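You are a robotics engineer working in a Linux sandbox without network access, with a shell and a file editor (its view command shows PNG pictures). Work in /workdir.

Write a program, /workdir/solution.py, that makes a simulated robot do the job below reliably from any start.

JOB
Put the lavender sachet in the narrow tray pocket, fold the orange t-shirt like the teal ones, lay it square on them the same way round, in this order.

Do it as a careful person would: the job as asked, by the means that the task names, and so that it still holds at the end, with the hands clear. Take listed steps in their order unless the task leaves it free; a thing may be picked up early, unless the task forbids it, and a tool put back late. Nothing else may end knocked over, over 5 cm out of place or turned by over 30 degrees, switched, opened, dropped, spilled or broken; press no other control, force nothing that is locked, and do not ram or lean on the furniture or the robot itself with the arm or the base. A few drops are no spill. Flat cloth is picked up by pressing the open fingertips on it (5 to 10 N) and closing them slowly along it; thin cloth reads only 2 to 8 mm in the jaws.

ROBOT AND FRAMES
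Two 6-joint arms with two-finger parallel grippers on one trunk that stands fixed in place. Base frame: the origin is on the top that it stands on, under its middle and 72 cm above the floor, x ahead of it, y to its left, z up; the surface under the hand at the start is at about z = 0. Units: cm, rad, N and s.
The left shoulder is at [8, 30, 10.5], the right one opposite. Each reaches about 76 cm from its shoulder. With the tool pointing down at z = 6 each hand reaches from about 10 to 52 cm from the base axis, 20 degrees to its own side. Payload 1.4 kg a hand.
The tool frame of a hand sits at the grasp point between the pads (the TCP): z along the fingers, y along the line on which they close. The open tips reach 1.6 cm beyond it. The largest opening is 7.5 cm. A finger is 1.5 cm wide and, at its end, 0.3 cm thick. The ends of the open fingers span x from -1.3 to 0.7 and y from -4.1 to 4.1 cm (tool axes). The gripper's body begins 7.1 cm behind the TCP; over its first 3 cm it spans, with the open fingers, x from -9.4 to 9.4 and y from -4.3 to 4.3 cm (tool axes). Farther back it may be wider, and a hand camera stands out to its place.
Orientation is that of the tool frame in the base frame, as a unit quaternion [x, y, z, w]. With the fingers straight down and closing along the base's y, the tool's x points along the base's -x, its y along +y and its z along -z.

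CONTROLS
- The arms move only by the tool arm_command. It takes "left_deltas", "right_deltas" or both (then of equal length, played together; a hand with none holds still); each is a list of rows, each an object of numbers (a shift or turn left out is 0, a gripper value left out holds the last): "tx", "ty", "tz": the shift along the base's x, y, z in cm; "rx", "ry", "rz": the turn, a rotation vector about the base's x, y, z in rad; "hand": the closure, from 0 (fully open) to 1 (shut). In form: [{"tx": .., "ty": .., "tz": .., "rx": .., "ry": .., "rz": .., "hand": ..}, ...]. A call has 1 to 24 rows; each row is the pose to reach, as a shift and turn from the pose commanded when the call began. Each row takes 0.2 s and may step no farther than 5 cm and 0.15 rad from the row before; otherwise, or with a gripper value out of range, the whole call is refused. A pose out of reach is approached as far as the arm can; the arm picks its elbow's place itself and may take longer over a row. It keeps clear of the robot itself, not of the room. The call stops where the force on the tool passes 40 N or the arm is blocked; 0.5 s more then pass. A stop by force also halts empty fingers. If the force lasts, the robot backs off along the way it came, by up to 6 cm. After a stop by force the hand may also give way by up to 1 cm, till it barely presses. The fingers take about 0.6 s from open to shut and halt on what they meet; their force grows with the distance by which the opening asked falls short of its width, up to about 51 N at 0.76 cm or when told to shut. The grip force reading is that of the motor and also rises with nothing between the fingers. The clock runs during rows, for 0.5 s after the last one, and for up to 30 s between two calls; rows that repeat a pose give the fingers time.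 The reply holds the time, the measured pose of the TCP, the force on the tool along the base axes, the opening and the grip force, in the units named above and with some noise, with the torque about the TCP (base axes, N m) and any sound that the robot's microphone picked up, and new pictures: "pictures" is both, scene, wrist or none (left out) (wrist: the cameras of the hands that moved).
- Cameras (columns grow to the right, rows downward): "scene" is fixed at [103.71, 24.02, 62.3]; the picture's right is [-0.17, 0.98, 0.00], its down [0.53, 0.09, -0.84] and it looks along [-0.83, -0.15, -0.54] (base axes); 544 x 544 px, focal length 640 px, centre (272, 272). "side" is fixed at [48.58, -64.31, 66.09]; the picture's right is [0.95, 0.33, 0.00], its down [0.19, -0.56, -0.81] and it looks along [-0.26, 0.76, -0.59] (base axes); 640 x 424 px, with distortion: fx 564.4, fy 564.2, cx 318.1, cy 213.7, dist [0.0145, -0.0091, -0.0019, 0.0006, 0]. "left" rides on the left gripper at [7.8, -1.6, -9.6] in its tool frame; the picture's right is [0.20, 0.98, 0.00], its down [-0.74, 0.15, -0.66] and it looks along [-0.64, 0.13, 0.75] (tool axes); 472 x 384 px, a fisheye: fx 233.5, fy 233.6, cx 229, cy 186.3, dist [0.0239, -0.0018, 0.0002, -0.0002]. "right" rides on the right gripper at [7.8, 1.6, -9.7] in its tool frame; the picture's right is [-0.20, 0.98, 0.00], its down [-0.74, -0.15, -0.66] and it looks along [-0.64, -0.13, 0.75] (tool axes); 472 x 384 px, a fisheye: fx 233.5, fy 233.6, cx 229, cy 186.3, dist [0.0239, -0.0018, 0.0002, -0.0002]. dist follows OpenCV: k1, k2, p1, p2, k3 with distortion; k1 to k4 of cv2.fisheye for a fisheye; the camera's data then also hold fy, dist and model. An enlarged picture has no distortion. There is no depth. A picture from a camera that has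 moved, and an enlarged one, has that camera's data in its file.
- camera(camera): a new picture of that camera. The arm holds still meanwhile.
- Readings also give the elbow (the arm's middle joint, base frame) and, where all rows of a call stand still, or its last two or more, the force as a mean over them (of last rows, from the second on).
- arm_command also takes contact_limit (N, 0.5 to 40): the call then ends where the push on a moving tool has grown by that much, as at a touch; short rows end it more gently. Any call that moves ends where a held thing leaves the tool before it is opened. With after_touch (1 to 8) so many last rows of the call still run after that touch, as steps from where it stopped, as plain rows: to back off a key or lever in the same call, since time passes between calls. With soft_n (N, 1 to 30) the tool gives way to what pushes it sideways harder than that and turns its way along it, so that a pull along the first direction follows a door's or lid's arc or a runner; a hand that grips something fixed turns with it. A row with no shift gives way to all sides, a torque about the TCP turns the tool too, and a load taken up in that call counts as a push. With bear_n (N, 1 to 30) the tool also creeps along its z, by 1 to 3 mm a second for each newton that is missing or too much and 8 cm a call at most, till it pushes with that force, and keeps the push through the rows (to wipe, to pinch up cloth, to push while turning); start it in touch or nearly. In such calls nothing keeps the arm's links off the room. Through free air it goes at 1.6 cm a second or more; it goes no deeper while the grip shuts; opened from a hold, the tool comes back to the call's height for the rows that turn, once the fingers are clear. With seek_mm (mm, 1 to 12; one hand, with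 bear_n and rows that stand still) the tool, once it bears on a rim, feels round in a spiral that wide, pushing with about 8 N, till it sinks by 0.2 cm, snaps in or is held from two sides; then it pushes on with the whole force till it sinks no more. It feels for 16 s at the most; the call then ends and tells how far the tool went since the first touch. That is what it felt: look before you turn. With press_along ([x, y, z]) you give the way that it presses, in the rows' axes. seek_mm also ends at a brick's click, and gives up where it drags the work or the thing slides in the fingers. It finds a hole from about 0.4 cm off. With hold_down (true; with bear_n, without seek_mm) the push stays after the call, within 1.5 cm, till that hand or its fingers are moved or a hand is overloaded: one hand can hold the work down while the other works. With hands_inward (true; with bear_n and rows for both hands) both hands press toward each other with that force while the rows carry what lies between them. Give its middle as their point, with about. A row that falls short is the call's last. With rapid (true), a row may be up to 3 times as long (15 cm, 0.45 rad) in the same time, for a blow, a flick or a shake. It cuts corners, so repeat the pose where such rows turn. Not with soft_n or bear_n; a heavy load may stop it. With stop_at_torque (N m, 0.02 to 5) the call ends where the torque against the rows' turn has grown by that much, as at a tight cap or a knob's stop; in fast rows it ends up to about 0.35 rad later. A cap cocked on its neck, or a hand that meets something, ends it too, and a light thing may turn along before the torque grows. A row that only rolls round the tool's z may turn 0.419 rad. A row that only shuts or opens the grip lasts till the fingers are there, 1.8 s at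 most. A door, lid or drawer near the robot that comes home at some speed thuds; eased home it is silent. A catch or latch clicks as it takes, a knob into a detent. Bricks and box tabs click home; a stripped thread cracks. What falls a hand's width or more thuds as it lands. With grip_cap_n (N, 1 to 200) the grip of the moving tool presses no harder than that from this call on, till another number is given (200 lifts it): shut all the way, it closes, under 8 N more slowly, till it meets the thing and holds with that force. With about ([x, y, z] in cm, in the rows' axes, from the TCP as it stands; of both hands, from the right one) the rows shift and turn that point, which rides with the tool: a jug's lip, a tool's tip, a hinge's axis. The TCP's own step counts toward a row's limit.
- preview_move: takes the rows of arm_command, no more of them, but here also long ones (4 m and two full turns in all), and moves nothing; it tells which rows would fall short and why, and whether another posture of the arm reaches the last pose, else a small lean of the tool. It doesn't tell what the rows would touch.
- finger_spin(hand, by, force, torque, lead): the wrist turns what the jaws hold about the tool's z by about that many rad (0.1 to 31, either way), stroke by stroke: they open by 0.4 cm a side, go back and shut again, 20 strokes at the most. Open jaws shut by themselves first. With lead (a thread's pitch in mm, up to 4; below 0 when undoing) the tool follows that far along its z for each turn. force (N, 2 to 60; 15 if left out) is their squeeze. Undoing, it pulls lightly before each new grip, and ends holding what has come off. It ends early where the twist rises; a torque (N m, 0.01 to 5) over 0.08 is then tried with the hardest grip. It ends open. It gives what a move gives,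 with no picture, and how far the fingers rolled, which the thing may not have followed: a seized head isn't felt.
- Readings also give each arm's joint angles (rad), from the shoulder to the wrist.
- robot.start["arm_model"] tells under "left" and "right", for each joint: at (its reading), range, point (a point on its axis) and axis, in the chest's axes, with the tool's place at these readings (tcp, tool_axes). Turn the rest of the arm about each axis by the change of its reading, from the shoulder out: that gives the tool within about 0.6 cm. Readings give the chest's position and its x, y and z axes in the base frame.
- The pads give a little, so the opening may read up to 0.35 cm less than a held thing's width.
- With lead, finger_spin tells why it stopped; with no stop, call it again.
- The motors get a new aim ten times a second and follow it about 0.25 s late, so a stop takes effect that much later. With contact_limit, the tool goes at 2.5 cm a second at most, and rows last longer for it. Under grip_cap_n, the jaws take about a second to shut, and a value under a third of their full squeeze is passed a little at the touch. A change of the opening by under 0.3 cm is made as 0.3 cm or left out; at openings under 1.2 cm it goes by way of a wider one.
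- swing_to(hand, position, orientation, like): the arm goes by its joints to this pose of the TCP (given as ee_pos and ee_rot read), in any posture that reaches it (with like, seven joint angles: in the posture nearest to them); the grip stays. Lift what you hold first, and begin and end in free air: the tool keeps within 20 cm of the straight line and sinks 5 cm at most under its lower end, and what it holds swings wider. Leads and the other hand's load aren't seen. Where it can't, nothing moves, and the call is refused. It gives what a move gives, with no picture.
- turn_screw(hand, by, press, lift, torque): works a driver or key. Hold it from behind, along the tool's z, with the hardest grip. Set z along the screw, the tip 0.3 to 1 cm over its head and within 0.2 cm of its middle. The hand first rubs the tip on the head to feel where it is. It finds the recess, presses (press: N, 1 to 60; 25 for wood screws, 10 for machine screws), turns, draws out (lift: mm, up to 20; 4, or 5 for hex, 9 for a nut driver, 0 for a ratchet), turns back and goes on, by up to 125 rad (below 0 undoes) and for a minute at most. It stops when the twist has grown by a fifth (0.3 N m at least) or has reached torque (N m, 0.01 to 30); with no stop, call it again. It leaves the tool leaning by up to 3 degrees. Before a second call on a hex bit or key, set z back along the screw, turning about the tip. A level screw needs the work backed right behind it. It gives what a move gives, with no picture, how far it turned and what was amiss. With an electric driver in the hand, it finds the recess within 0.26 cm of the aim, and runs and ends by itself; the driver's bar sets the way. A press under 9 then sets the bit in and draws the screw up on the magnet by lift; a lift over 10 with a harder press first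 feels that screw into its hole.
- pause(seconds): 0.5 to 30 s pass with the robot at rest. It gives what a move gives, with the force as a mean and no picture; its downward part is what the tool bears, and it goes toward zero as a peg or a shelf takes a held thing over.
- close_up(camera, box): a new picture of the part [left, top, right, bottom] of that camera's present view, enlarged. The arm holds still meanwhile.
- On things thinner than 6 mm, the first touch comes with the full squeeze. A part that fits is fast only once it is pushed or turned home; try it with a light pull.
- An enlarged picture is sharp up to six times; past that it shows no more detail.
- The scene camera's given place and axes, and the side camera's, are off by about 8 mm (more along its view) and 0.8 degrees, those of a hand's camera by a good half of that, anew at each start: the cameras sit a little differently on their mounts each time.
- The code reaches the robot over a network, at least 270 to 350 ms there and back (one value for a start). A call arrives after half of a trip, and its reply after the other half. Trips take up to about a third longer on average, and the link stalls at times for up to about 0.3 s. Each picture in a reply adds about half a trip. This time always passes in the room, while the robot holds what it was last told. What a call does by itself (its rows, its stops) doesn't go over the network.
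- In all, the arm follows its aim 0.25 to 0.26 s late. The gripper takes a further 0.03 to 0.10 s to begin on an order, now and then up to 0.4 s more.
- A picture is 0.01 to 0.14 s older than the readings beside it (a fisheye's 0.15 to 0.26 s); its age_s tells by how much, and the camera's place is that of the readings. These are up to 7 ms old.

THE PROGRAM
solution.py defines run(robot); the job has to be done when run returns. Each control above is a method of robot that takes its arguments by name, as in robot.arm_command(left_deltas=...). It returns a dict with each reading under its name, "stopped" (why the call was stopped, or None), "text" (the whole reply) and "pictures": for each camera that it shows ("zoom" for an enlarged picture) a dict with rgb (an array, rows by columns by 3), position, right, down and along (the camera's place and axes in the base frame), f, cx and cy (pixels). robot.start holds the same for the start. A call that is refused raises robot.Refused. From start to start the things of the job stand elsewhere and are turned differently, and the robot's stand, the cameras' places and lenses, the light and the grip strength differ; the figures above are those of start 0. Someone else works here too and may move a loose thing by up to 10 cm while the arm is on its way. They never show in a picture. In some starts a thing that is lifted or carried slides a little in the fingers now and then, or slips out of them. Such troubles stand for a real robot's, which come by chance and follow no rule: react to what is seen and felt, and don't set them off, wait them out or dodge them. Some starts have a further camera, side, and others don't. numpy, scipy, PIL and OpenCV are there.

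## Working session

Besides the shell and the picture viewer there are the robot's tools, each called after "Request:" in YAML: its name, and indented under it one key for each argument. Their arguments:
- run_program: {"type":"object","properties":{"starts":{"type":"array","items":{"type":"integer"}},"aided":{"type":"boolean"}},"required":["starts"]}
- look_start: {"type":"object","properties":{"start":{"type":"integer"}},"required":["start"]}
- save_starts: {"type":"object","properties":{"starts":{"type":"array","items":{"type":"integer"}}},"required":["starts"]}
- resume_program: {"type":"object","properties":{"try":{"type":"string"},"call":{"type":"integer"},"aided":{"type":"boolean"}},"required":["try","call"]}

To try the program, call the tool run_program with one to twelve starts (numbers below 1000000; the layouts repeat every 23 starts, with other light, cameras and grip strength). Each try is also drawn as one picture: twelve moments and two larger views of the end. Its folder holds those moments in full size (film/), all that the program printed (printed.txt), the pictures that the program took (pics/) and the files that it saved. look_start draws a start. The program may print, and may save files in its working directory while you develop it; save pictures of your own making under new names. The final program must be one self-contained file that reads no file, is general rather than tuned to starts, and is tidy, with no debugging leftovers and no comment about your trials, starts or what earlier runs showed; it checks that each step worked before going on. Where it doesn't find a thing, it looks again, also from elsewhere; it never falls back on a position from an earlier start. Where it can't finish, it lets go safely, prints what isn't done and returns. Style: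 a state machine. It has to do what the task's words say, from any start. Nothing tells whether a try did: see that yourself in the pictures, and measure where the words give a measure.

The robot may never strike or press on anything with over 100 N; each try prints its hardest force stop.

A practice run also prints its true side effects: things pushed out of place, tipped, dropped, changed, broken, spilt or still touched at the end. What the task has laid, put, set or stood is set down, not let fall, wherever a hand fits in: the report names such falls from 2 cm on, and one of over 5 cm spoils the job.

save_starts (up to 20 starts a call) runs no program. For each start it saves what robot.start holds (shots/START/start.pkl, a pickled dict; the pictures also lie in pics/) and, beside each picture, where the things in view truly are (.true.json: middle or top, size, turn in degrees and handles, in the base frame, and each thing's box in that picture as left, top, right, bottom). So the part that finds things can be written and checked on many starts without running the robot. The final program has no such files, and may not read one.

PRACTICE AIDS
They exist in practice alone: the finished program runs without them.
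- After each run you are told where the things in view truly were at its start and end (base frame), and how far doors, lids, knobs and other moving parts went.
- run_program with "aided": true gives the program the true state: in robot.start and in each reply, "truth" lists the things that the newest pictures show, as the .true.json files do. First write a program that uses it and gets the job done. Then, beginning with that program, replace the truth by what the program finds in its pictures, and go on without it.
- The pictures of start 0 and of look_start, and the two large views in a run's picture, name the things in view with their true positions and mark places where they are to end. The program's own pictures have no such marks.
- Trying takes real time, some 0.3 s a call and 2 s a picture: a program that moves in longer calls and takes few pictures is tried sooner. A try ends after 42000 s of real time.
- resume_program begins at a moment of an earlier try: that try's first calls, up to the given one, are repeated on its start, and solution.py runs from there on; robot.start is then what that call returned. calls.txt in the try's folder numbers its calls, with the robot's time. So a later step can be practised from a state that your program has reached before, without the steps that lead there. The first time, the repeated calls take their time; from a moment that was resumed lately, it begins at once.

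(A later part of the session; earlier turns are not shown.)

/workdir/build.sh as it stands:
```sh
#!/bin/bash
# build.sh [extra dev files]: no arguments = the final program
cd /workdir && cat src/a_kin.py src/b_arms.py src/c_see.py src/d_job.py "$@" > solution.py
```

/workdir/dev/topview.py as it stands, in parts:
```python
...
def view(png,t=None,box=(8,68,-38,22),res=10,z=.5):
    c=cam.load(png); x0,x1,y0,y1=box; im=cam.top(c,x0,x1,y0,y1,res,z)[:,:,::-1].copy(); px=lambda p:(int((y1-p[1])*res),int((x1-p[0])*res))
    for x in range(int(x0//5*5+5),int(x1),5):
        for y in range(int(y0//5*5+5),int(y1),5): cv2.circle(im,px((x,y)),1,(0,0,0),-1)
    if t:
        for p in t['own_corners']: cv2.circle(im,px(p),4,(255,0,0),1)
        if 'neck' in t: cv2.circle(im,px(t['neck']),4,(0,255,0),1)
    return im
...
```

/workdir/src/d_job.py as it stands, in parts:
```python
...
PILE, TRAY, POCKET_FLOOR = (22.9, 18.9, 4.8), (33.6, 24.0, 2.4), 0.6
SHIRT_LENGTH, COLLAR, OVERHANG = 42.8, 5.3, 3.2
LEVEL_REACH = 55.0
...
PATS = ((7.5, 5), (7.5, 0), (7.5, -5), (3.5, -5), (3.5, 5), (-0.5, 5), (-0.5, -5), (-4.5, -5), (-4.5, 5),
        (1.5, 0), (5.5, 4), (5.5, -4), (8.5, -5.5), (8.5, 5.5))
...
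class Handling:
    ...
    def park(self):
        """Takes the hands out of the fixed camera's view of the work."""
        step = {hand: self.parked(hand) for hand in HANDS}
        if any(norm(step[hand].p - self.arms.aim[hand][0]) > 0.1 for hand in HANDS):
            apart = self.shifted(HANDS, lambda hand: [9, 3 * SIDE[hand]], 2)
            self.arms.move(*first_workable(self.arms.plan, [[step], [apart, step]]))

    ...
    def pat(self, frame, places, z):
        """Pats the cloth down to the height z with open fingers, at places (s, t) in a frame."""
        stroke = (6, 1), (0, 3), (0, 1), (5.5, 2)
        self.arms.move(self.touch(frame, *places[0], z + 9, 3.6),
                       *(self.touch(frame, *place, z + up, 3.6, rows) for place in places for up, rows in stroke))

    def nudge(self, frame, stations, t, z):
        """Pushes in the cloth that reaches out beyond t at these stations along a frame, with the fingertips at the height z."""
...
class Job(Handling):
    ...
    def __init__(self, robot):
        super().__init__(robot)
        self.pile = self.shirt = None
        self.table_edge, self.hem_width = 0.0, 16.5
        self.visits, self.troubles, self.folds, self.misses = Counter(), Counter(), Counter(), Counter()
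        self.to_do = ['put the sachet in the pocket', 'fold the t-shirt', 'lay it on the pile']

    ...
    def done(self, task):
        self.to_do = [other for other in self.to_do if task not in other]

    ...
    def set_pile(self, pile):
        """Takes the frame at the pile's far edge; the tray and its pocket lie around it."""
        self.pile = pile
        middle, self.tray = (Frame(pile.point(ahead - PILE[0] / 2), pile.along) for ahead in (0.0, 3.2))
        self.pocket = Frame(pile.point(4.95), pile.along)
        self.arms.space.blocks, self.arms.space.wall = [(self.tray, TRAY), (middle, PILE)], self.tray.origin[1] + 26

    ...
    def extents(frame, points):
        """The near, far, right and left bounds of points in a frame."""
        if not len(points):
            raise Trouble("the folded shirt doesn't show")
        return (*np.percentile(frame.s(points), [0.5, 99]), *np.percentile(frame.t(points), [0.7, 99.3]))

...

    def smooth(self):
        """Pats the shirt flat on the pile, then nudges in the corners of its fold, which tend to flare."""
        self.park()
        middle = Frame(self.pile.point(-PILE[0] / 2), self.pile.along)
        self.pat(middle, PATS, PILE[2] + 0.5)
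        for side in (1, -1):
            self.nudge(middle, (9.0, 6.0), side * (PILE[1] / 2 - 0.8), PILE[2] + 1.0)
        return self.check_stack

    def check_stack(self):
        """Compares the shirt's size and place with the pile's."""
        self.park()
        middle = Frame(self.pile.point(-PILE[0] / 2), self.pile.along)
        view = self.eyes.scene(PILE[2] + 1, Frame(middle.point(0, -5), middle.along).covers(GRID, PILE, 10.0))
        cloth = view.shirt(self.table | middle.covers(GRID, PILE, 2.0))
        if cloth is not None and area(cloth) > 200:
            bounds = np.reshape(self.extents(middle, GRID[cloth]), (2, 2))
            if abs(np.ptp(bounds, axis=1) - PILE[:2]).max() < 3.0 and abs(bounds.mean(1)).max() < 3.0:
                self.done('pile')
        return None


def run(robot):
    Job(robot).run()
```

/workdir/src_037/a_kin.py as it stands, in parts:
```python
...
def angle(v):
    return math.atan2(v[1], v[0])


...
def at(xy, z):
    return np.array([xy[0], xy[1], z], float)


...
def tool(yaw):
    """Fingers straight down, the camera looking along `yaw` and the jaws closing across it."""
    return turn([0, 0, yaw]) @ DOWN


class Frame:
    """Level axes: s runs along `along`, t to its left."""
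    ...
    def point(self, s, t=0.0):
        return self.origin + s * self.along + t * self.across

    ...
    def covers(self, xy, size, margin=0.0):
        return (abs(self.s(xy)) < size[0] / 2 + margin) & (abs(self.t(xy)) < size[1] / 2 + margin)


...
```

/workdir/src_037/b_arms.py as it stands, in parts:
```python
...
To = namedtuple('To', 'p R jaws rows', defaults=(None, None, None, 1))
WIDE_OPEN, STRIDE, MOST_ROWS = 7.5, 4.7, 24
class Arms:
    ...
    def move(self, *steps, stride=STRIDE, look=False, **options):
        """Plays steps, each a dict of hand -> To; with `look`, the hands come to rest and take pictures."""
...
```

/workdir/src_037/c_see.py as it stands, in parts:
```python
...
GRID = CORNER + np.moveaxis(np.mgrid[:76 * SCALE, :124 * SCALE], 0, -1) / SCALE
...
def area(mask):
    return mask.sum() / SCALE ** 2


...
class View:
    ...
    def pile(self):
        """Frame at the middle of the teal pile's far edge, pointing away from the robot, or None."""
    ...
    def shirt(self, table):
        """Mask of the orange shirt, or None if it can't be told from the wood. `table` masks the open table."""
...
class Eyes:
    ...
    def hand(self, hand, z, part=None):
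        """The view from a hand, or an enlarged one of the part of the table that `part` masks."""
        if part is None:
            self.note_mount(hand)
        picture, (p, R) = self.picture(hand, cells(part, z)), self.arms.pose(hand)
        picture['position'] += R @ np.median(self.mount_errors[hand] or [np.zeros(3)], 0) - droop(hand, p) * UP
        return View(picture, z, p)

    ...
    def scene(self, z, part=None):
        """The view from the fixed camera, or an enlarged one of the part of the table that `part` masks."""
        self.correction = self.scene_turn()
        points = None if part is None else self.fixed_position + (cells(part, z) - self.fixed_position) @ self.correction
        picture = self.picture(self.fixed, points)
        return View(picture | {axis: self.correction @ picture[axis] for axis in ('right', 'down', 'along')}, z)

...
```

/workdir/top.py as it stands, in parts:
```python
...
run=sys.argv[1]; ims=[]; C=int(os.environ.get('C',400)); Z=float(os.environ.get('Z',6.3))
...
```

```bash
cd /workdir; cat src/a_kin.py; cat dev/v038.py; cat dev/trace.py
```

```text
"""Puts the sachet in the tray's pocket, then spreads, folds and stacks the t-shirt.

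Lengths are in cm, angles in rad, and the position of a hand is that of its fingertips.
"""
import math
from collections import Counter, namedtuple

import cv2
import numpy as np
from scipy import ndimage
from scipy.spatial.transform import Rotation


class Trouble(Exception):
    """A step did not go as planned."""


class Slipped(Trouble):
    """What a hand held has left its fingers."""


class Interrupted(Trouble):
    """The controller ended a move early, with nothing in the way."""


# ---------------------------------------------------------------- geometry

HANDS = ('left', 'right')
SIDE = {'left': 1.0, 'right': -1.0}
OTHER = {'left': 'right', 'right': 'left'}
DOWN = np.diag([-1.0, 1.0, -1.0])
UP = np.array([0.0, 0.0, 1.0])


def wrap(a):
    return (a + math.pi) % (2 * math.pi) - math.pi


def norm(v):
    return np.linalg.norm(v, axis=-1)


def unit(v):
    return np.asarray(v, float) / (norm(v) + 1e-9)


def angle(v):
    return math.atan2(v[1], v[0])


def heading(a):
    return np.array([math.cos(a), math.sin(a)])


def left_of(v):
    return np.array([-v[1], v[0]])


def at(xy, z):
    return np.array([xy[0], xy[1], z], float)


def turn(vector):
    return Rotation.from_rotvec(vector).as_matrix()


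def turn_between(start, end):
    return Rotation.from_matrix(end @ start.T).as_rotvec()


def lean(R, toward, by):
    """R with the fingers swung toward a level direction."""
    return turn([by * toward[1], -by * toward[0], 0.0]) @ R


def tool(yaw):
    """Fingers straight down, the camera looking along `yaw` and the jaws closing across it."""
    return turn([0, 0, yaw]) @ DOWN


class Frame:
    """Level axes: s runs along `along`, t to its left."""

    def __init__(self, origin, along):
        self.origin, self.along = np.asarray(origin, float), unit(along)
        self.across = left_of(self.along)

    def point(self, s, t=0.0):
        return self.origin + s * self.along + t * self.across

    def s(self, xy):
        return (xy - self.origin) @ self.along

    def t(self, xy):
        return (xy - self.origin) @ self.across

    def covers(self, xy, size, margin=0.0):
        return (abs(self.s(xy)) < size[0] / 2 + margin) & (abs(self.t(xy)) < size[1] / 2 + margin)


# ---------------------------------------------------------------- reach and clearance

BASE = {'left': np.array([6.0, 30.0]), 'right': np.array([6.0, -30.0])}
UPPER, FORE, BEND, WRIST, TOOL_Z, TOOL_X, TIP = 26.4, 25.22, 0.2402, 7.4, 18.23, 4.41, 1.6
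Q_LOW = np.array([-2.4, -1.45, 0.3, -1.49, -1.45, -2.0])
Q_HIGH = np.array([2.4, 2.0, 2.8, 1.49, 1.45, 2.0])

# Spheres that cover the left arm: link, place in the link's axes, radius. The last two are its camera.
SPHERES = np.array([
    (0, 0, 0, -8.5, 4.6), (0, 2.5, 0, 0.6, 4.7), (0, 7.9, 0, -4.1, 1.9),
    (1, 0, 0, 3.1, 5.1), (1, 0.6, 0, 8.7, 3.7), (1, 0, 0, 15, 3.6), (1, 0, 0, 20, 3.4), (1, 0, 0, 26.4, 4.3),
    (2, -4, 0, 5, 3.3), (2, -3, 0, 10, 3.3), (2, -2, 0, 15, 2.8), (2, -1, 0, 20, 2.6),
    (2, 0, 3, 25.2, 3), (2, 0, -3, 25.2, 3),
    (3, -4, 0, 2.5, 2.8), (3, -4.7, 0, 7.4, 2.8), (3, -8.5, 0, 7.6, 3), (4, 0, 0, 0.5, 3), (4, 0, 0, 4.2, 2.8),
    (5, 0, 2.6, -1.4, 0.7), (5, 0, -2.6, -1.4, 0.7), (5, -2.4, 3, -4.6, 1.4), (5, -2.4, -3, -4.6, 1.4),
    (5, -7.6, 2.9, -9.8, 2.1), (5, -7.6, -2.9, -9.8, 2.1), (5, -1.2, 3.3, -9.4, 2), (5, -1.2, -3.3, -9.4, 2),
    (5, 3.7, -1.1, -14.3, 1.3), (5, 7.7, -1.7, -12, 1.8)])
LINK, RADIUS = SPHERES[:, 0].astype(int), SPHERES[:, 4]
WHOLE_ARM, SHOULDER, GRIPPER, GRIPPER_BODY = slice(None), slice(0, 6), slice(-10, None), slice(-6, None)


def small_turns():
    """Rotations of growing size, finely spaced at first."""
    fine, coarse = (np.mgrid[-n:n + 1, -n:n + 1, -n:n + 1].reshape(3, -1).T * step for n, step in ((7, 0.035), (14, 0.11)))
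    vectors = np.vstack([fine, coarse[norm(coarse) > 0.25]])
    return turn(vectors[np.argsort(norm(vectors), kind='stable')[:12000]])


NUDGES = small_turns()


def azimuth(hand, p):
    return angle(np.asarray(p[:2]) - BASE[hand])


def droop(hand, p):
    """How far an arm that reaches to p bends down under its weight, which its readings don't show."""
    return 3.3e-4 * norm(p[:2] - BASE[hand]) ** 2


def off_base(hand, p):
    """The position nearest p that is far enough from the arm's base, and from the trunk, for a hand at that height."""
    for centre, least in ((BASE[hand], min(10.5 + 0.35 * p[2], 14.0)), (np.zeros(2), 11.0)):
        p = at(centre + unit(p[:2] - centre) * max(norm(p[:2] - centre), least), p[2])
    return p


def clear_of_base(y, by):
    """The least x at which a place at this y lies that far from the right arm's base."""
    return BASE['right'][0] + math.sqrt(max(by ** 2 - (y - BASE['right'][1]) ** 2, 0))


def farthest_x(hand, y, z):
    """How far ahead a hand gets at this y and z."""
    radius = 2.0 + math.sqrt(74.0 ** 2 - (z - 10.5) ** 2)
    return BASE[hand][0] + math.sqrt(radius ** 2 - (y - BASE[hand][1]) ** 2)


def joints(hand, p, R):
    """Joint angles for fingertip poses of any leading shape; zero where the wrist is over the base."""
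    wrist = p - TOOL_Z * R[..., 2] - TOOL_X * R[..., 0]
    offset, z = wrist[..., :2] - BASE[hand], R[..., 2]
    yaw, radius = np.arctan2(offset[..., 1], offset[..., 0]), norm(offset)
    c, s = np.cos(yaw), np.sin(yaw)
    side = np.arcsin(np.clip(c * z[..., 1] - s * z[..., 0], -1, 1))
    pitch = (np.arctan2(c * z[..., 0] + s * z[..., 1], z[..., 2]) + 1) % (2 * math.pi) - 1
    r, h = radius - WRIST * np.sin(pitch) - 2.0, wrist[..., 2] - WRIST * np.cos(pitch) - 10.5
    elbow = np.arccos(np.clip((r * r + h * h - UPPER ** 2 - FORE ** 2) / (2 * UPPER * FORE), -1, 1))
    shoulder = np.arctan2(r, h) - np.arctan2(FORE * np.sin(elbow), UPPER + FORE * np.cos(elbow))
    unrolled = np.stack([np.cos(pitch) * c, np.cos(pitch) * s, -np.sin(pitch)], -1)
    roll = np.arctan2(-(unrolled * R[..., 1]).sum(-1), (unrolled * R[..., 0]).sum(-1))
    return np.stack([yaw, shoulder, elbow, pitch - shoulder - elbow - BEND, side, roll], -1) * (radius > 3.0)[..., None]


def spheres(hand, p, R):
    """Centres of the spheres that cover an arm."""
    q = joints(hand, p, R)
    c, s, o = np.cos(q[..., 0]), np.sin(q[..., 0]), np.zeros_like(q[..., 0])
    out, left, up = np.stack([c, s, o], -1), np.stack([-s, c, o], -1), np.stack([o, o, o + 1], -1)

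    def pitched(a):
        cos, sin = np.cos(a)[..., None], np.sin(a)[..., None]
        return np.stack([cos * out - sin * up, left, sin * out + cos * up], -1)

    axes = [pitched(a) for a in (o, q[..., 1], q[..., 1:3].sum(-1), q[..., 1:4].sum(-1) + BEND)]
    axes += [np.stack([axes[3][..., 0], np.cross(R[..., 2], axes[3][..., 0]), R[..., 2]], -1), R + 0 * axes[0]]
    origins = [at(BASE[hand], 10.5) + 0 * out]
    for step in (2 * out, UPPER * axes[1][..., 2], FORE * axes[2][..., 2], WRIST * axes[3][..., 2]):
        origins.append(origins[-1] + step)
    origins.append(p + 0 * out)
    local = SPHERES[:, 1:4].copy()
    local[-2:, 1] *= SIDE[hand]
    return np.stack(origins, -2)[..., LINK, :] + (np.stack(axes, -3)[..., LINK, :, :] @ local[..., None])[..., 0]


def gap(a, b, part_a=WHOLE_ARM, part_b=WHOLE_ARM):
    """Least distance between two sets of spheres."""
    a, b = a[..., part_a, :], b[..., part_b, :]
    squared = (a * a).sum(-1)[..., :, None] + (b * b).sum(-1)[..., None, :] - 2 * a @ np.swapaxes(b, -1, -2)
    return (np.sqrt(np.maximum(squared, 0)) - RADIUS[part_a, None] - RADIUS[part_b]).min((-1, -2))


def attitudes(inward, tilt=0.0, dip=0.0, loose=False, turned=(-1, 1), firm=1.0):
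    """Orientations that close about along `inward`, each with a cost.

    The hand leans across its jaws by about `tilt`, and along them by `dip`, which lowers the outer finger; if `loose`, by about that.
    `turned` lists the sides (+1: left of `inward`) to which its camera may look.
    """
    swerves = [0, -0.12, 0.12, -0.25, 0.25, -0.45, 0.45, -0.7, 0.7, -1.0, 1.0]
    dips = dip + np.arange(-1.0, 0.7, 0.2) if loose else [dip]
    swerve, side, t, d = (v.ravel() for v in np.meshgrid(swerves, turned, np.arange(-0.8, 0.81, 0.1), dips))
    yaw = angle(inward) + swerve + side * math.pi / 2
    R = Rotation.from_euler('ZXY', np.c_[yaw, -side * d, -t]).as_matrix() @ DOWN
    cost = firm * abs(swerve) + 0.8 * abs(t - tilt) + 1.5 * np.maximum(-t, 0) * (not loose) + 1.5 * abs(d - dip)
    return R, cost


class Space:
    """Tells which hand poses are within reach and clear of the robot, the table, what stands on it and a wall beside it."""

    def __init__(self):
        self.blocks, self.wall = [], np.inf

    def height(self, xy):
        z = np.zeros(xy.shape[:-1])
        for frame, size in self.blocks:
            z = np.maximum(z, size[2] * frame.covers(xy, size, 1.5))
        return z

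    def allows(self, hand, p, R, margin=0.0, other=None):
        q = joints(hand, p, R)
        ok = ((q > Q_LOW + margin) & (q < Q_HIGH - margin)).all(-1)
        if ok.any():
            c = spheres(hand, np.broadcast_to(p, R.shape[:-1])[ok], R[ok])
            body, pole = c[:, GRIPPER_BODY], np.where(c[..., 2] - RADIUS < 10, 6.0, 3.5)
            clear = gap(c, c, GRIPPER, SHOULDER) > 1.3 + 15 * margin
            clear &= ((norm(c[..., :2]) - RADIUS > pole) & (c[..., 1] + RADIUS < self.wall)).all(-1)
            clear &= (body[..., 2] - RADIUS[GRIPPER_BODY] > self.height(body[..., :2]) + 0.3).all(-1)
            if other is not None:
                clear &= gap(c, other[ok] if other.ndim == 3 else other) > 1.2 + 15 * margin
            ok[ok] = clear
        return ok

    def fit(self, hand, p, R, margin=0.0, other=None):
        """An allowed orientation near R: leant outward if that helps, else turned any way."""
        leant = turn(np.arange(0, 2.2, 0.025)[:, None] * at(-left_of(heading(azimuth(hand, p))), 0)) @ R
        q = joints(hand, p, leant)
        R = leant[((q > Q_LOW + margin) & (q < Q_HIGH - margin))[:, 1:4].all(-1).argmax()]
        for nudges in np.split(NUDGES, [1, 100, 500, 1500, 3500, 7000]):
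            ok = self.allows(hand, p, nudges @ R, margin, other)
            if ok.any():
                return nudges[ok.argmax()] @ R
        raise Trouble(f'the {hand} hand cannot reach {np.round(p, 1)}')

    def choose(self, wishes, other=None):
        """The cheapest orientations that suit one or both hands. wishes: hand -> (positions, orientations, costs)."""
        options = {}
        for hand, (positions, R, cost) in wishes.items():
            cost = cost + 0.05 * abs(joints(hand, positions[0], R)[:, 5])
            for p in positions:
                ok = self.allows(hand, p, R, 0.03, other)
                R, cost = R[ok], cost[ok]
                if not len(R):
                    raise Trouble(f'the {hand} hand cannot work at {np.round(p, 1)}')
            order = np.argsort(cost)
            order = np.r_[order[:50], order[50::1 + len(order) // 60]]
            options[hand] = R[order], cost[order], spheres(hand, positions[0], R[order])
        if len(options) == 1:
            return {hand: R[0] for hand, (R, _, _) in options.items()}
        (R_left, cost_left, left), (R_right, cost_right, right) = options['left'], options['right']
        room = gap(left[:, None], right[None])
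        total = np.where(room > 1.8, cost_left[:, None] + cost_right + 0.15 * np.maximum(3.5 - room, 0), np.inf)
        i, j = np.unravel_index(total.argmin(), total.shape)
        if np.isinf(total[i, j]):
            raise Trouble("the hands are in each other's way")
        return {'left': R_left[i], 'right': R_right[j]}

def around(job, far): return [at(job.shirt.point(s, t), z) for s in (-8, far) for t in (-12, 12) for z in (0, 8)]
_draw = Job.draw_out
def draw_out(self, collar):
    before = self.shirt; DEV['tag'] = 'drawn'; f = _draw(self, collar); DEV['tag'] = None
    log('  DRAW by', r1(before.s(f.origin) - collar + SHIRT_LENGTH), 'hem', r1(f.origin), *(f'{h[0]} {r1(self.arms.aim[h][0])} {att(self.arms.aim[h][1])}' for h in HANDS)); return f
Job.draw_out = draw_out

def report(tag):
    t, s, t0 = true('teal'), true('orange'), DEV['teal0']; f = Frame(t['centre'][:2], heading(math.radians(t['yaw'] - 90))); q = np.array(s['corners'] + [s['neck']])[:, :2]
    log('RESULT', tag, 's', r1(f.s(q)), 't', r1(f.t(q)), 'top', s['top_z'], 'cz', s['centre'][2], 'teal', r1(np.array(t['centre']) - t0['centre'])[:2], round(t['yaw'] - t0['yaw']))
def picture(job, tag):
    mid = Frame(job.pile.point(-11.5), job.pile.along)
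    film(job, tag, [at(mid.point(a, b), z) for a in (-15, 15) for b in (-13, 13) for z in (2, 11)], job.eyes.fixed); report(tag)

_pat = Handling.pat
def pat(self, *a):
    picture(self, 'laid'); _pat(self, *a); picture(self, 'patted')
Handling.pat = pat

_check_stack = Job.check_stack
def check_stack(self):
    DEV['tag'] = 'end'; _check_stack(self); DEV['tag'] = None; picture(self, 'tucked')
    self.arms.move({'left': To(at(self.pile.point(-11.5, 1), 20), tool(angle(self.pile.along) - 1.5), WIDE_OPEN)}, look=True); report('end')
Job.check_stack = check_stack
DEV['retrace'] = ('check_stack',)
LIMIT = 420


# ================= dev trace (not part of the final program)
import json, os, time, traceback
_log = None
def log(*a):
    global _log
    if _log is None: _log = open('log.txt', 'w')
    print(*a, file=_log, flush=True)
def start_no(): return int(os.getcwd().split('start')[-1].split('_')[0])
r1 = lambda v: np.round(np.asarray(v, float), 1).tolist()
class Stop(BaseException): pass
LIMIT = 260
DEV = {'truth': [], 'calls': 0}
def true(name, top=False):
    c = [t for t in DEV['truth'] if name in t['name']]
    return max(c, key=lambda t: t.get('centre', [0, 0, 0])[2]) if c else None

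_send = Arms.send
def send(self, rows, options):
    t = time.time(); n = max(map(len, rows.values()))
    g = gap(*(spheres(h, *(tuple(np.array([r[k] for r in rows[h]]) for k in (0, 1)) if h in rows else self.aim[h])) for h in HANDS)).min()
    try: _send(self, rows, options)
    except Trouble as e:
        log('  FAULT', e, '|', self.reading['text'][:300].replace('\n', ' ')); raise
    finally:
        r = self.reading
        if r.get('truth'): DEV['truth'] = r['truth']
        log(f"[{r['time_s']:.1f} real {time.time() - t:.0f}] n{n} gap{g:.1f}", *(f"{h[0]} cmd{r1(rows[h][-1][0])} at{r1(self.pose(h)[0])} Fz{r[h + '_force'][2]} w{self.width(h)}" for h in rows), '/'.join(r.get('pictures') or ()) if options.get('pictures') else '')
    if r['time_s'] > LIMIT: raise Stop
Arms.send = send

class Counted:
    def __init__(self, robot): self._r = robot; self.start = robot.start; self.Refused = robot.Refused
    def _call(self, name, k):
        DEV['calls'] += 1; r = getattr(self._r, name)(**k)
        if r.get('truth'): DEV['truth'] = r['truth']
        if r.get('pictures'):
            log('  PIC', DEV['calls'], DEV.get('tag') or DEV.get('state'), k.get('camera', '-'), *r['pictures'])
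            if name == 'close_up' and k['camera'] not in HANDS and true('orange'): log('TRUTH', DEV.get('tag') or DEV.get('state'), DEV['job'].arms.reading['time_s'], DEV['calls'], json.dumps(true('orange')))
        return r
    def arm_command(self, **k): return self._call('arm_command', k)
    def close_up(self, **k): return self._call('close_up', k)
    def pause(self, **k): return self._call('pause', k)
    def camera(self, **k): return self._call('camera', k)

def film(job, tag, points, camera='side'):
    pics = job.arms.robot.start['pictures']; camera = camera if camera in pics else 'scene'
    p = dict(pics[camera]); p['position'] = np.array(p['position']); u = project(p, np.array(points, float)); size = np.array(p['rgb'].shape[1::-1])
    DEV['tag'] = tag; job.arms.robot.close_up(camera=camera, box=[int(v) for v in (*np.clip(u.min(0), 0, size - 61), *np.clip(u.max(0), 60, size - 1))]); DEV['tag'] = None

_close = Handling.look_closely
def look_closely(self, hand, grip, z=0.2, farther=0.0):
    seen = grip.point; o = _close(self, hand, grip, z, farther); s = true('orange'); R = self.arms.aim[hand][1]; err = ''
    if grip.corner and s:
        oc = np.array(s['own_corners'])[:, :2]; i = norm(oc - grip.point).argmin(); err = f'corner{i} scene_err {r1(seen - oc[i])} wrist_err {r1(grip.point - oc[i])}'
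    log('  GRIP', hand, r1(grip.point), 'moved', r1(grip.point - seen), err, 'yaw', round(math.degrees(angle(-R[:, 0]))), 'z', np.round(R[:, 2], 2).tolist()); return o
Handling.look_closely = look_closely

_pile = Job.set_pile
def set_pile(self, pile):
    _pile(self, pile); t = true('teal'); po = true('pocket')
    if t and po:
        f = Frame(t['centre'][:2], heading(math.radians(t['yaw'] - 90))); c = pile.point(-PILE[0] / 2)
        log('  PILE err s', r1(f.s(c)), 't', r1(f.t(c)), 'yaw', r1(math.degrees(wrap(angle(pile.along) - angle(f.along)))), 'pocket', r1(f.s(self.pocket.origin) - f.s(np.array(po['top'][:2]))))
Job.set_pile = set_pile

_measure = Job.measure
def measure(self, outline):
    c = _measure(self, outline); s = true('orange')
    log('  MEASURE hem', r1(self.shirt.origin), 'dir', r1(math.degrees(angle(self.shirt.along))), 'flat', c, 'area', round(area(outline.cloth)),
        'neck s,t', s and r1([self.shirt.s(np.array(s['neck'][:2])), self.shirt.t(np.array(s['neck'][:2]))]))
    return c
Job.measure = measure

_half = Job.half_width
def half_width(self, outline, hand, stations):
    v = _half(self, outline, hand, stations); log('  half_width', hand, stations, v and r1(v)); return v
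Job.half_width = half_width

_extents = Job.extents
def extents(frame, points):
    v = _extents(frame, points); log('  extents', r1(v)); return v
Job.extents = staticmethod(extents)

_collar = Job.collar_points
def collar_points(self, outline, frame):
    v = _collar(self, outline, frame); log('  collar', [r1([frame.s(p), frame.t(p)]) for p in v.values()]); return v
Job.collar_points = collar_points

_pocket = Job.find_pocket
def find_pocket(self):
    _pocket(self); po = true('pocket')
    if po:
        f = Frame(po['top'][:2], heading(math.radians(po['yaw'] - 90))); log('  POCKET err s', r1(f.s(self.pocket.origin)), 'yaw', r1(math.degrees(wrap(angle(self.pocket.along) - angle(f.along)))))
Job.find_pocket = find_pocket

_hem = Job.hem_offset
def hem_offset(self, outline, frame):
    t = _hem(self, outline, frame); s = true('orange'); err = ''
    if s:
        c = np.array(s['corners'])[:, :2]; c = c[np.argsort(frame.s(c))[:2]]; err = f'true {r1(np.sort(frame.t(c)))}'
    log('  HEM', r1([0, t]), 'width', r1(self.hem_width), err); return t
Job.hem_offset = hem_offset

_table = Job.find_table
def find_table(self):
    _table(self); log('  EDGE', r1(self.table_edge))
Job.find_table = find_table

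_sh = Job.shoulders
def shoulders(self, outline, collar):
    v = _sh(self, outline, collar); log('  SHOULDERS', [r1([self.shirt.s(p), self.shirt.t(p)]) for p in v.values()]); return v
Job.shoulders = shoulders

_cal = Eyes.calibrate
def calibrate(self, seen, found, z, weight=1.0):
    s = true('orange'); err = ''
    if s and z < 1:
        oc = np.array(s['own_corners'] + [s['neck']])[:, :2]; i = norm(oc - found).argmin(); err = f'corner{i} wrist_err {r1(found - oc[i])}'
    log('  CAL', r1(seen), 'moved', r1(found - seen), 'w', weight, err); _cal(self, seen, found, z, weight)
Eyes.calibrate = calibrate

def att(R):
    return f"yaw{round(math.degrees(angle(-R[:, 0])))} z{np.round(R[:, 2], 2).tolist()} y{np.round(R[:, 1], 2).tolist()}"

_pinch = Handling.pinch
def pinch(self, grips, **k):
    try: return _pinch(self, grips, **k)
    finally:
        if k: log('  BLIND', *(f"{h[0]} st{r1([self.shirt.s(g.point), self.shirt.t(g.point)])} off{r1(norm(np.atleast_1d(g.offset)))} rock{g.rock:.2f} {att(self.arms.aim[h][1])}" for h, g in grips.items()))
Handling.pinch = pinch

def traced(name):
    f = getattr(Job, name)
    def g(self):
        DEV['state'] = name; log('STATE', name, 'frame', self.shirt and r1([*self.shirt.origin, math.degrees(angle(self.shirt.along))]))
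        try: return f(self)
        except Trouble as e: log('TROUBLE', name, e); DEV['touched'] = True; raise
        except Exception: log('CRASH', traceback.format_exc()); raise
    g.__name__ = name; setattr(Job, name, g)

def verdict():
    s, t, sa, po = true('orange'), true('teal'), true('sachet'), true('pocket')
    if not (s and t): return
    f = Frame(t['centre'][:2], heading(math.radians(t['yaw'] - 90))); q = np.array(s['corners'] + s['own_corners'] + [s['neck']])
    log('END', json.dumps(DEV['truth'])); t0 = DEV['teal0']
    log('TEAL moved', r1(np.array(t['centre']) - t0['centre']), t['yaw'] - t0['yaw'])
    log('VERDICT s', r1(f.s(q[:4, :2])), 't', r1(f.t(q[:4, :2])), 'top', s['top_z'], 'neck', r1([f.s(q[8, :2]), f.t(q[8, :2]), q[8, 2]]), 'own', [r1([f.s(p[:2]), f.t(p[:2]), p[2]]) for p in q[4:8]])

def variants(job, n): pass

def run(robot):
    DEV['truth'] = robot.start.get('truth', []); DEV['teal0'] = true('teal')
    try:
        job = DEV['job'] = Job(Counted(robot)); variants(job, start_no()); log('CAMERA', job.eyes.fixed)
        for name in ('survey', 'stow_sachet', 'check_sachet', 'take_first_sleeve', 'spread_by_sleeves', 'spread_by_hem', 'check_flat', 'sight_shirt', 'fold_sides', 'fold_in_half', 'check_fold', 'stack', 'smooth', 'check_stack'):
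            if name in vars(Job) and getattr(Job, name).__qualname__.startswith('Job') or name in DEV.get('retrace', ()): traced(name)
        job.run()
    except Stop: log('STOP'); print('time limit')
    except Exception as e: log('CRASH', traceback.format_exc()); print('crash', str(e)[:80])
    verdict()
```

```bash
cd /workdir; cp -r src src_038; python - <<'E'
import re
p='src/d_job.py'; s=open(p).read()
i=s.index('    def smooth(self):'); j=s.index('def run(robot):')
new='''    def smooth(self):
        """Pats the shirt flat on the pile, then nudges in the corners of its fold, which tend to flare."""
        self.park()
        self.pat(self.pile_middle, PATS, PILE[2] + 0.5)
        for side in (1, -1):
            self.nudge(self.pile_middle, (9.0, 6.0), side * (PILE[1] / 2 - 0.8), PILE[2] + 1.0)
        return self.check_stack

    def lies_square(self, view):
        """Whether the shirt in a view has the pile's size and place."""
        cloth = view.shirt(self.table | self.pile_middle.covers(GRID, PILE, 2.0))
        if cloth is None or area(cloth) < 200:
            return False
        bounds = np.reshape(self.extents(self.pile_middle, GRID[cloth]), (2, 2))
        return max(*abs(np.ptp(bounds, axis=1) - PILE[:2]), *abs(bounds.mean(1))) < LEEWAY

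    def views_of_pile(self):
        """The pile as the left hand sees it from above, then as the fixed camera sees it."""
        middle, z = self.pile_middle, PILE[2] + 1.5
        self.arms.move({'left': To(at(middle.point(0, 1), 20), tool(angle(middle.along) - 1.5), WIDE_OPEN)}, look=True)
        yield self.eyes.hand('left', z)
        self.park()
        yield self.eyes.scene(z - 0.5, Frame(middle.point(0, -5), middle.along).covers(GRID, PILE, 10.0))

    def check_stack(self):
        """Ends the job; it counts as done if a view shows the shirt square on the pile."""
        if any(map(self.lies_square, self.views_of_pile())):
            self.done('pile')
        return None


'''
s=s[:i]+new+s[j:]
s=s.replace('''        self.pile = pile
        middle, self.tray = (Frame(pile.point(ahead - PILE[0] / 2), pile.along) for ahead in (0.0, 3.2))
''','''        self.pile = pile
        self.pile_middle, self.tray = (Frame(pile.point(ahead - PILE[0] / 2), pile.along) for ahead in (0.0, 3.2))
''').replace('[(self.tray, TRAY), (middle, PILE)], self.tray.origin[1] + 26','[(self.tray, TRAY), (self.pile_middle, PILE)], self.tray.origin[1] + 26')
s=s.replace('self.pile = self.shirt = None','self.pile = self.pile_middle = self.pocket = self.shirt = self.packet = None')
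s=s.replace('SHIRT_LENGTH, COLLAR, OVERHANG = 42.8, 5.3, 3.2','SHIRT_LENGTH, COLLAR, OVERHANG, LEEWAY = 42.8, 5.3, 3.2, 2.5')
open(p,'w').write(s)
E
cat dev/vt2.py; cat top.py; ls runs | tail -5; ls runs/*038*/ | head -30
```

```text
"""helpers for offline vision tests (src version)"""
import sys,glob,json,re,time,pickle,os
for f in ('a_kin','b_arms','c_see'): exec(open(f'/workdir/src/{f}.py').read())
EDGE={0:62,1:62,2:62,3:62,4:62,5:67,6:62,7:62,8:62,9:60,10:67,11:62,12:62,13:59,14:62,15:54.5,16:67,17:62,18:59,19:62,20:62,21:62,22:62}
ORDER=[6,7,9,11,13,14,16,17,18,19,21,22]
def things(n): return json.load(open(f'/workdir/shots/{n%23}/pics/000_scene.true.json'))['things']
def thing(n,name): return max((t for t in things(n) if name in t['name']),key=lambda t:t.get('centre',[0,0,0])[2])
def tablemask(n):
    t=thing(n,'laundry tray'); f=Frame(t['centre'][:2],heading(math.radians(t['yaw']-90)))
    return (GRID[...,0]>9)&(GRID[...,0]<EDGE[n%23]-1.5)&(f.t(GRID)<-13)&(f.t(GRID)>-80)
def pic(f):
    c=json.load(open(f[:-4]+'.json')); c['rgb']=cv2.imread(f)[:,:,::-1].copy()
    for k in('position','right','down','along'): c[k]=np.array(c[k])
    return c
def tip(c,h):
    s=SIDE[h]; C=np.array([[.2*s,.98,0],[-.74,.15*s,-.66],[-.64,.13*s,.75]]); R=np.array([c['right'],c['down'],c['along']]).T@C
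    U,_,V=np.linalg.svd(R); R=U@V
    return c['position']+R@[-7.8,1.6*s,11.25],R
_m={}
def handview(n,f,z):
    h='left' if 'left' in os.path.basename(f) else 'right'; c=pic(f); p,R=tip(c,h); d=os.path.dirname(f)
    if (d,h) not in _m:
        c0=pic(f'{d}/000_{h}.png'); e=mount_error(c0,*tip(c0,h),7.5); _m[d,h]=np.zeros(3) if e is None else e
    c['position']=c['position']+R@_m[d,h]; return View(c,z,p)
def draw(v,centre,reach,mask=None,pts=(),text='',size=None,polys=()):
    im=(np.clip(v.rgb,0,1)*255).astype(np.uint8)[:,:,::-1].copy(); im[~v.seen]//=3
    px=lambda p:tuple(int(round(x)) for x in ((np.asarray(p)[:2]-CORNER)*SCALE)[::-1])
    if mask is not None: cv2.drawContours(im,cv2.findContours(mask.astype(np.uint8),cv2.RETR_LIST,cv2.CHAIN_APPROX_NONE)[0],-1,(255,0,0),1)
    for P,col in polys: cv2.polylines(im,[np.array([px(p) for p in P])],True,col,1)
    for p,col in pts:
        if p is not None: cv2.circle(im,px(p),2,col,-1)
    r=int(reach*SCALE); c=px(centre); im=cv2.copyMakeBorder(im,300,300,300,300,0)[c[1]+300-r:c[1]+300+r,c[0]+300-r:c[0]+300+r][::-1,::-1].copy()
    if size: im=cv2.resize(im,(size,size),interpolation=cv2.INTER_AREA if size<2*r else cv2.INTER_LINEAR)
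    cv2.putText(im,text,(2,11),0,.4,(0,0,0),3); cv2.putText(im,text,(2,11),0,.4,(255,255,255),1); return im
def rect(f,size): return [f.point(a*size[0]/2,b*size[1]/2) for a,b in((1,1),(1,-1),(-1,-1),(-1,1))]
def grid(ims,cols,out='/tmp/a.png'):
    ims=list(ims)+[ims[0]*0]*(-len(ims)%cols); cv2.imwrite(out,np.vstack([np.hstack(ims[i:i+cols]) for i in range(0,len(ims),cols)]))
def truths(d): return {l.split()[1]:json.loads(l[l.index('{'):]) for l in open(d+'/log.txt') if l.startswith('TRUTH')}
no=lambda f:int(os.path.basename(f)[:3])
def stages(d):
    """(state tag, truth, scene file, zoom file) for each zoom of a traced run"""
    T=[(l.split()[1],json.loads(l[l.index('{'):])) for l in open(d+'/log.txt') if l.startswith('TRUTH')]
    zs=sorted(glob.glob(d+'/pics/*_zoom.png'))
    if len(zs)<len(T): return [(tag,t,None,None) for tag,t in T]
    return [(tag,t,f"{d}/pics/{no(z)-1:03d}_scene.png",z) for (tag,t),z in zip(T,zs)]
def pictures(d):
    """(state, camera, file) for each picture the program asked for, from the log"""
    L=open(d+'/log.txt').read().splitlines(); st=None; out=[]
    files={c:[f for f in sorted(glob.glob(d+f'/pics/*_{c}.png')) if no(f)>0] for c in('left','right','scene')}
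    for l in L:
        if l.startswith('STATE'): st=l.split()[1]
        m=re.search(r' (scene|left|right|right/left|left/right)$',l) if l.startswith('[') else None
        if m:
            for c in m[1].split('/'):
                if files[c]: out.append((st,c,files[c].pop(0)))
    return out
def shots(d):
    """(call, tag, camera, is_zoom, file, truth or None) for each picture of a run traced with PIC lines"""
    L=open(d+'/log.txt').read().splitlines(); files={}; out=[]
    for i,l in enumerate(L):
        if l.startswith('  PIC'):
            _,call,tag,cam,*names=l.split()
            for nm in names:
                fs=files.setdefault(nm,[f for f in sorted(glob.glob(d+f'/pics/*_{nm}.png')) if no(f)>0])
                t=json.loads(L[i+1][L[i+1].index('{'):]) if i+1<len(L) and L[i+1].startswith('TRUTH') else None
                if fs: out.append((int(call),tag,cam if nm=='zoom' else nm,nm=='zoom',fs.pop(0),t))
    return out
def stages(d): return [(tag,t,None,f) for _,tag,cam,z,f,t in shots(d) if t]
DROOP=3.3e-4
def stages(d):
    S=[(tag,t,None,f) for _,tag,cam,z,f,t in shots(d) if t]
    return S or [(l.split()[1],json.loads(l[l.index('{'):]),None,None) for l in open(d+'/log.txt') if l.startswith('TRUTH')]
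"""top.py run starts: last wrist picture from above, with mask and pile outline"""
exec(open('/workdir/dev/vt2.py').read())
run=sys.argv[1]; ims=[]; C=int(os.environ.get('C',400)); Z=float(os.environ.get('Z',6.3))
for n in map(int,sys.argv[2:]):
    d=f'runs/{run}_start{n}'; L=open(d+'/log.txt').read().splitlines(); E=json.loads([l for l in L if l.startswith('END')][-1][4:]); S=shots(d)
    t=max((t for t in E if 'teal' in t['name']),key=lambda t:t['centre'][2]); P=Frame(t['centre'][:2],heading(math.radians(t['yaw']-90))); o=[t for t in E if 'orange' in t['name']][0]
    f=[x for x in S if x[2]=='left' and not x[3]][-1][4] if run!='037' else [x for x in S if x[2]=='left' and not x[3]][-4][4]
    v=handview(n,f,Z); m=v.shirt(tablemask(n)|P.covers(GRID,(22.9,18.9),2.0))
    if m is not None:
        q=GRID[m]; print(n,np.round([*np.percentile(P.s(q),[.5,99]),*np.percentile(P.t(q),[.7,99.3])],1))
    ims.append(draw(v,P.origin,17,mask=m,size=C,text=str(n),polys=[(rect(P,(22.9,18.9)),(255,255,255)),(np.array(o['corners'])[:,:2],(0,255,0))]))
grid(ims,int(os.environ.get('K',4)))
038_start471
038_start472
038_start474
038_start480
038_start482
runs/038_start452/:
calls.txt
film
film.png
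log.txt
pics
printed.txt
solution.py

runs/038_start462/:
calls.txt
film
film.png
log.txt
pics
printed.txt
solution.py

runs/038_start463/:
calls.txt
film
film.png
log.txt
pics
printed.txt
solution.py

runs/038_start464/:
calls.txt
film
```

```bash
cd /workdir; ls -d runs/038*; OMP_NUM_THREADS=1 python top.py 038 $(ls -d runs/038* | sed 's/.*start//'); cat dev/mock2.py | head -80
```

```text
runs/038_start452
runs/038_start462
runs/038_start463
runs/038_start464
runs/038_start466
runs/038_start468
runs/038_start470
runs/038_start471
runs/038_start472
runs/038_start474
runs/038_start480
runs/038_start482
452 [-10.   12.6  -9.2   8.4]
462 [-10.8  12.   -9.1   8.8]
463 [ -9.5  11.7 -10.5   9.5]
464 [-10.7  10.8  -8.2   9.5]
466 [-12.4   9.4  -9.6   8.6]
468 [-10.4   3.4  -9.5   7.3]
470 [-10.7  10.6  -9.4   8.1]
471 [-10.4  11.2  -9.    9.7]
472 [-10.8  11.   -8.7  10.3]
474 [-11.   10.7  -9.    8.8]
480 [-11.3  12.   -7.4  11.2]
482 [-10.6  12.6 -10.    9.5]
"""Kinematic stand-in with synthetic pictures; the shirt's shape is scripted from the job's state."""
import sys,pickle,json,os,time,io,contextlib,numpy as np,cv2
from scipy.spatial.transform import Rotation as Rot
sys.path[:0]=['/workdir']
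import solution as S
EDGE={0:62,1:62,2:62,3:62,4:62,5:67,6:62,7:62,8:62,9:60,10:67,11:62,12:62,13:59,14:62,15:54.5,16:67,17:62,18:59,19:62,20:62,21:62,22:62}
def rect(c,yaw,l,w): f=S.Frame(c[:2],S.heading(yaw)); return np.array([f.point(a*l/2,b*w/2) for a,b in((1,1),(1,-1),(-1,-1),(-1,1))])
class Mock:
    class Refused(Exception): pass
    def __init__(s,n):
        s.n=n; s.start=pickle.load(open(f'/workdir/shots/{n}/start.pkl','rb')); s.T=json.load(open(f'/workdir/shots/{n}/pics/000_scene.true.json'))['things']; s.start['truth']=s.T
        s.t=0; s.cmd={h:(np.array(s.start[h+'_ee_pos']),Rot.from_quat(s.start[h+'_ee_rot'])) for h in S.HANDS}; s.notes={}; s.q={}; s.w={h:7.5 for h in S.HANDS}
        s.mount={h:(s.cmd[h][1].inv().apply(np.array(s.start['pictures'][h]['position'])-s.cmd[h][0]),{k:s.cmd[h][1].inv().apply(s.start['pictures'][h][k]) for k in('right','down','along')}) for h in S.HANDS}
        get=lambda k:max((t for t in s.T if k in t['name']),key=lambda t:t.get('centre',[0,0,0])[2]); s.pile=get('teal'); s.sachet=dict(get('sachet')); s.heap=get('orange'); s.stage='heap'; s.folded=set(); s.rays={}
    def cloth(s):
        job=S.DEV['job']; y=job.lane
        if s.stage=='heap':
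            c=np.array(s.heap['centre'][:2]); k=np.array(s.heap['own_corners'][2][:2]); d=S.unit(k-c); e=S.left_of(d)
            return np.array([k,c+4*d+7*e,c-9*d+6*e,c-9*d-6*e,c+4*d-7*e]),0
        if s.stage=='one': y=s.cmd['left'][0][1]-17; return np.array([[25,y-6.5],[34,y-6.5],[38,y+10],[25,y+10]]),0
        far=min(55,job.table_edge-3.5)
        if s.stage=='spread': return np.array([[far-26,y-15],[far-5,y-15],[far,y-23],[far,y+22],[far-5,y+15],[far-26,y+15]]),0
        if s.stage=='piled': return rect(s.pile['centre'],np.radians(s.pile['yaw']-90),22,18.5),6.5
        if s.stage=='half': return rect([s.hem+8,y],0,22.6,19.4),1
        side=lambda h:np.array(([[0,9.2],[38.7,9.2],[40.7,7.5],[42.5,5.3],[41.5,1]] if (h,1) in s.folded else ([[0,9.2],[10,9.5]] if (h,0) in s.folded else [[0,15]])+[[24,15],[24,19],[35,19],[40.7,7.5],[42.5,5.3],[41.5,1]]))*[1,S.SIDE[h]]
        return np.vstack([side('left'),side('right')[::-1]])+[s.hem,y],0
    def render(s,name,box=None):
        p=dict(s.start['pictures'][name])
        if box:
            H,W=p['rgb'].shape[:2]; k=min(W/(box[2]-box[0]),H/(box[3]-box[1])); p.update(f=p['f']*k,cx=W/2+(p['cx']-(box[0]+box[2])/2)*k,cy=H/2+(p['cy']-(box[1]+box[3])/2)*k)
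        if name in S.HANDS:
            c,R=s.cmd[name]; p['position']=c+R.apply(s.mount[name][0]); p.update({k:R.apply(v) for k,v in s.mount[name][1].items()})
        H,W=p['rgb'].shape[:2]; v,u=np.mgrid[:H,:W]; x,y=(u-p['cx'])/p['f'],(v-p['cy'])/p['f']; z=np.ones_like(x)
        if name in S.HANDS:
            td=np.hypot(x,y)+1e-9; t=td
            for _ in range(3): t=td/(1+p['dist'][0]*t*t+p['dist'][1]*t**4)
            x,y,z=x/td*np.sin(t),y/td*np.sin(t),np.cos(t)
        d=x[...,None]*np.array(p['right'])+y[...,None]*np.array(p['down'])+z[...,None]*np.array(p['along']); im=np.full((H,W,3),40,np.uint8); o=np.array(p['position'])-([0,0,S.droop(name,c)] if name in S.HANDS else 0)
        layers=[(np.array([[-10,-90],[EDGE[s.n%23],-90],[EDGE[s.n%23],90],[-10,90]]),0,(205,172,130)),(rect(s.pile['centre'],np.radians(s.pile['yaw']-90),22.1,17.5),3.8,(50,140,135)),
                (rect(s.sachet['centre'],np.radians(s.sachet['yaw']),6.2,4),1.4,(150,125,190))]
        if 'job' in S.DEV: layers.append((*s.cloth(),(220,135,75)))
        for poly,h,col in layers:
            k=(h-o[2])/np.minimum(d[...,2],-1e-3); g=((o[:2]+k[...,None]*d[...,:2]+[20,100])*8).astype(np.float32)
            m=np.zeros((1600,900),np.uint8); cv2.fillPoly(m,[np.round((poly+[20,100])*8).astype(np.int32)],1)
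            im[cv2.remap(m,np.clip(g,-5,3000),None,cv2.INTER_NEAREST)>0]=col
        p['rgb']=np.clip(im+np.random.normal(0,2,im.shape),0,255).astype(np.uint8); return p
    def arm_command(s,pictures=None,**k):
        r={'stopped':None,'text':'','truth':s.T}; old=dict(s.cmd); n=max(len(k.get(h+'_deltas',[])) for h in old); assert n<=24; st=S.DEV['state']
        for i in range(n):
            tips={}
            for h in old:
                if h+'_deltas' in k:
                    w=k[h+'_deltas'][i]; p=old[h][0]+[w['tx'],w['ty'],w['tz']]; R=Rot.from_rotvec([w['rx'],w['ry'],w['rz']])*old[h][1]
                    assert np.linalg.norm(p-s.cmd[h][0])<=5 and (R*s.cmd[h][1].inv()).magnitude()<=.15,(st,h,i); s.cmd[h]=(p,R)
                    was=s.w[h]; s.w[h]=max(7.5*(1-w['hand']),4.1 if st=='stow_sachet' else .3); tip=p+1.6*R.as_matrix()[:,2]
                    if st=='stow_sachet' and was<4.2<s.w[h]: s.sachet.update(centre=tip,yaw=np.degrees(S.angle(R.as_matrix()[:,0])))
                    if st=='take_first_sleeve' and was<.31 and tip[2]>20: s.stage='one'
                    if was<.31<s.w[h]:
                        if st=='spread_by_sleeves': s.stage='spread'
                        if st=='spread_by_hem': s.stage='flat'; s.hem=tip[0]-2.2
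                        if st=='fold_sides': s.folded.add((h,int(tip[0]-s.hem>22)))
                        if st=='fold_in_half': s.stage='half'; s.hem=tip[0]+0.6
                        if st=='unfold': s.stage='flat'
                        if st=='stack': s.stage='piled'
                    if s.w[h]<.31<was: s.grabbed=dict(getattr(s,'grabbed',{}),**{h:tip[1]})
                M=s.cmd[h][1].as_matrix(); tips[h]=(s.cmd[h][0]+1.6*M[:,2],M); q=S.joints(h,*tips[h])
                if not ((q>S.Q_LOW-.02)&(q<S.Q_HIGH+.02)).all() and s.t>1: s.notes[st+' reach '+h[0]]=tips[h][0].round(0).tolist()
                if h in s.q and abs(q-s.q[h]).max()>.5: s.notes[st+' jump '+h[0]]=round(float(abs(q-s.q[h]).max()),2)
                s.q[h]=q
            g=S.gap(*(S.spheres(h,*tips[h]) for h in S.HANDS))
            if g<1.0: s.notes[st+' gap']=min(round(float(g),1),s.notes.get(st+' gap',9))
        for h in old: r.update({h+'_ee_pos':s.cmd[h][0].round(2).tolist(),h+'_ee_rot':s.cmd[h][1].as_quat(),h+'_force':[0,0,0],h+'_grip_width':round(max(s.w[h],.7*(st=='stack')),2)})
        r['pictures']={c:s.render(c) for c in (['scene'] if pictures in('scene','both') else [])+[h for h in old if pictures in('wrist','both') and h+'_deltas' in k]}
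        s.t+=n*.2+.9; r['time_s']=s.t; return r
    def close_up(s,camera,box): s.t+=.55; return {'pictures':{'zoom':s.render(camera,box)}}
    def camera(s,camera): s.t+=.55; return {'pictures':{camera:s.render(camera)}}
def one(n):
    os.makedirs(f'/tmp/mock/start{n}',exist_ok=True); os.chdir(f'/tmp/mock/start{n}'); S._log=None; S.DEV.pop('job',0)
    m=Mock(n); t=time.time(); out=io.StringIO()
    with contextlib.redirect_stdout(out): S.run(m)
```

```bash
cd /workdir; cat > dev/v039.py <<'E'
LIMIT = 420
E
./build.sh dev/trace.py dev/v039.py; OMP_NUM_THREADS=1 timeout 560 python dev/mock2.py 0 3 9 15 18 21 2>&1 | tail -20; ./build.sh; python -m pyflakes solution.py; awk 'length>150' solution.py | wc -l; wc solution.py
```

```text
0 sim 251 cpu 13 piled {} Done.
3 sim 252 cpu 14 piled {} Done.
9 sim 254 cpu 14 piled {} Done.
15 sim 259 cpu 14 piled {} Done.
18 sim 251 cpu 14 piled {} Done.
21 sim 259 cpu 14 piled {} Done.
3
 1487  9298 77267 solution.py
python3.13: No module named pyflakes
```

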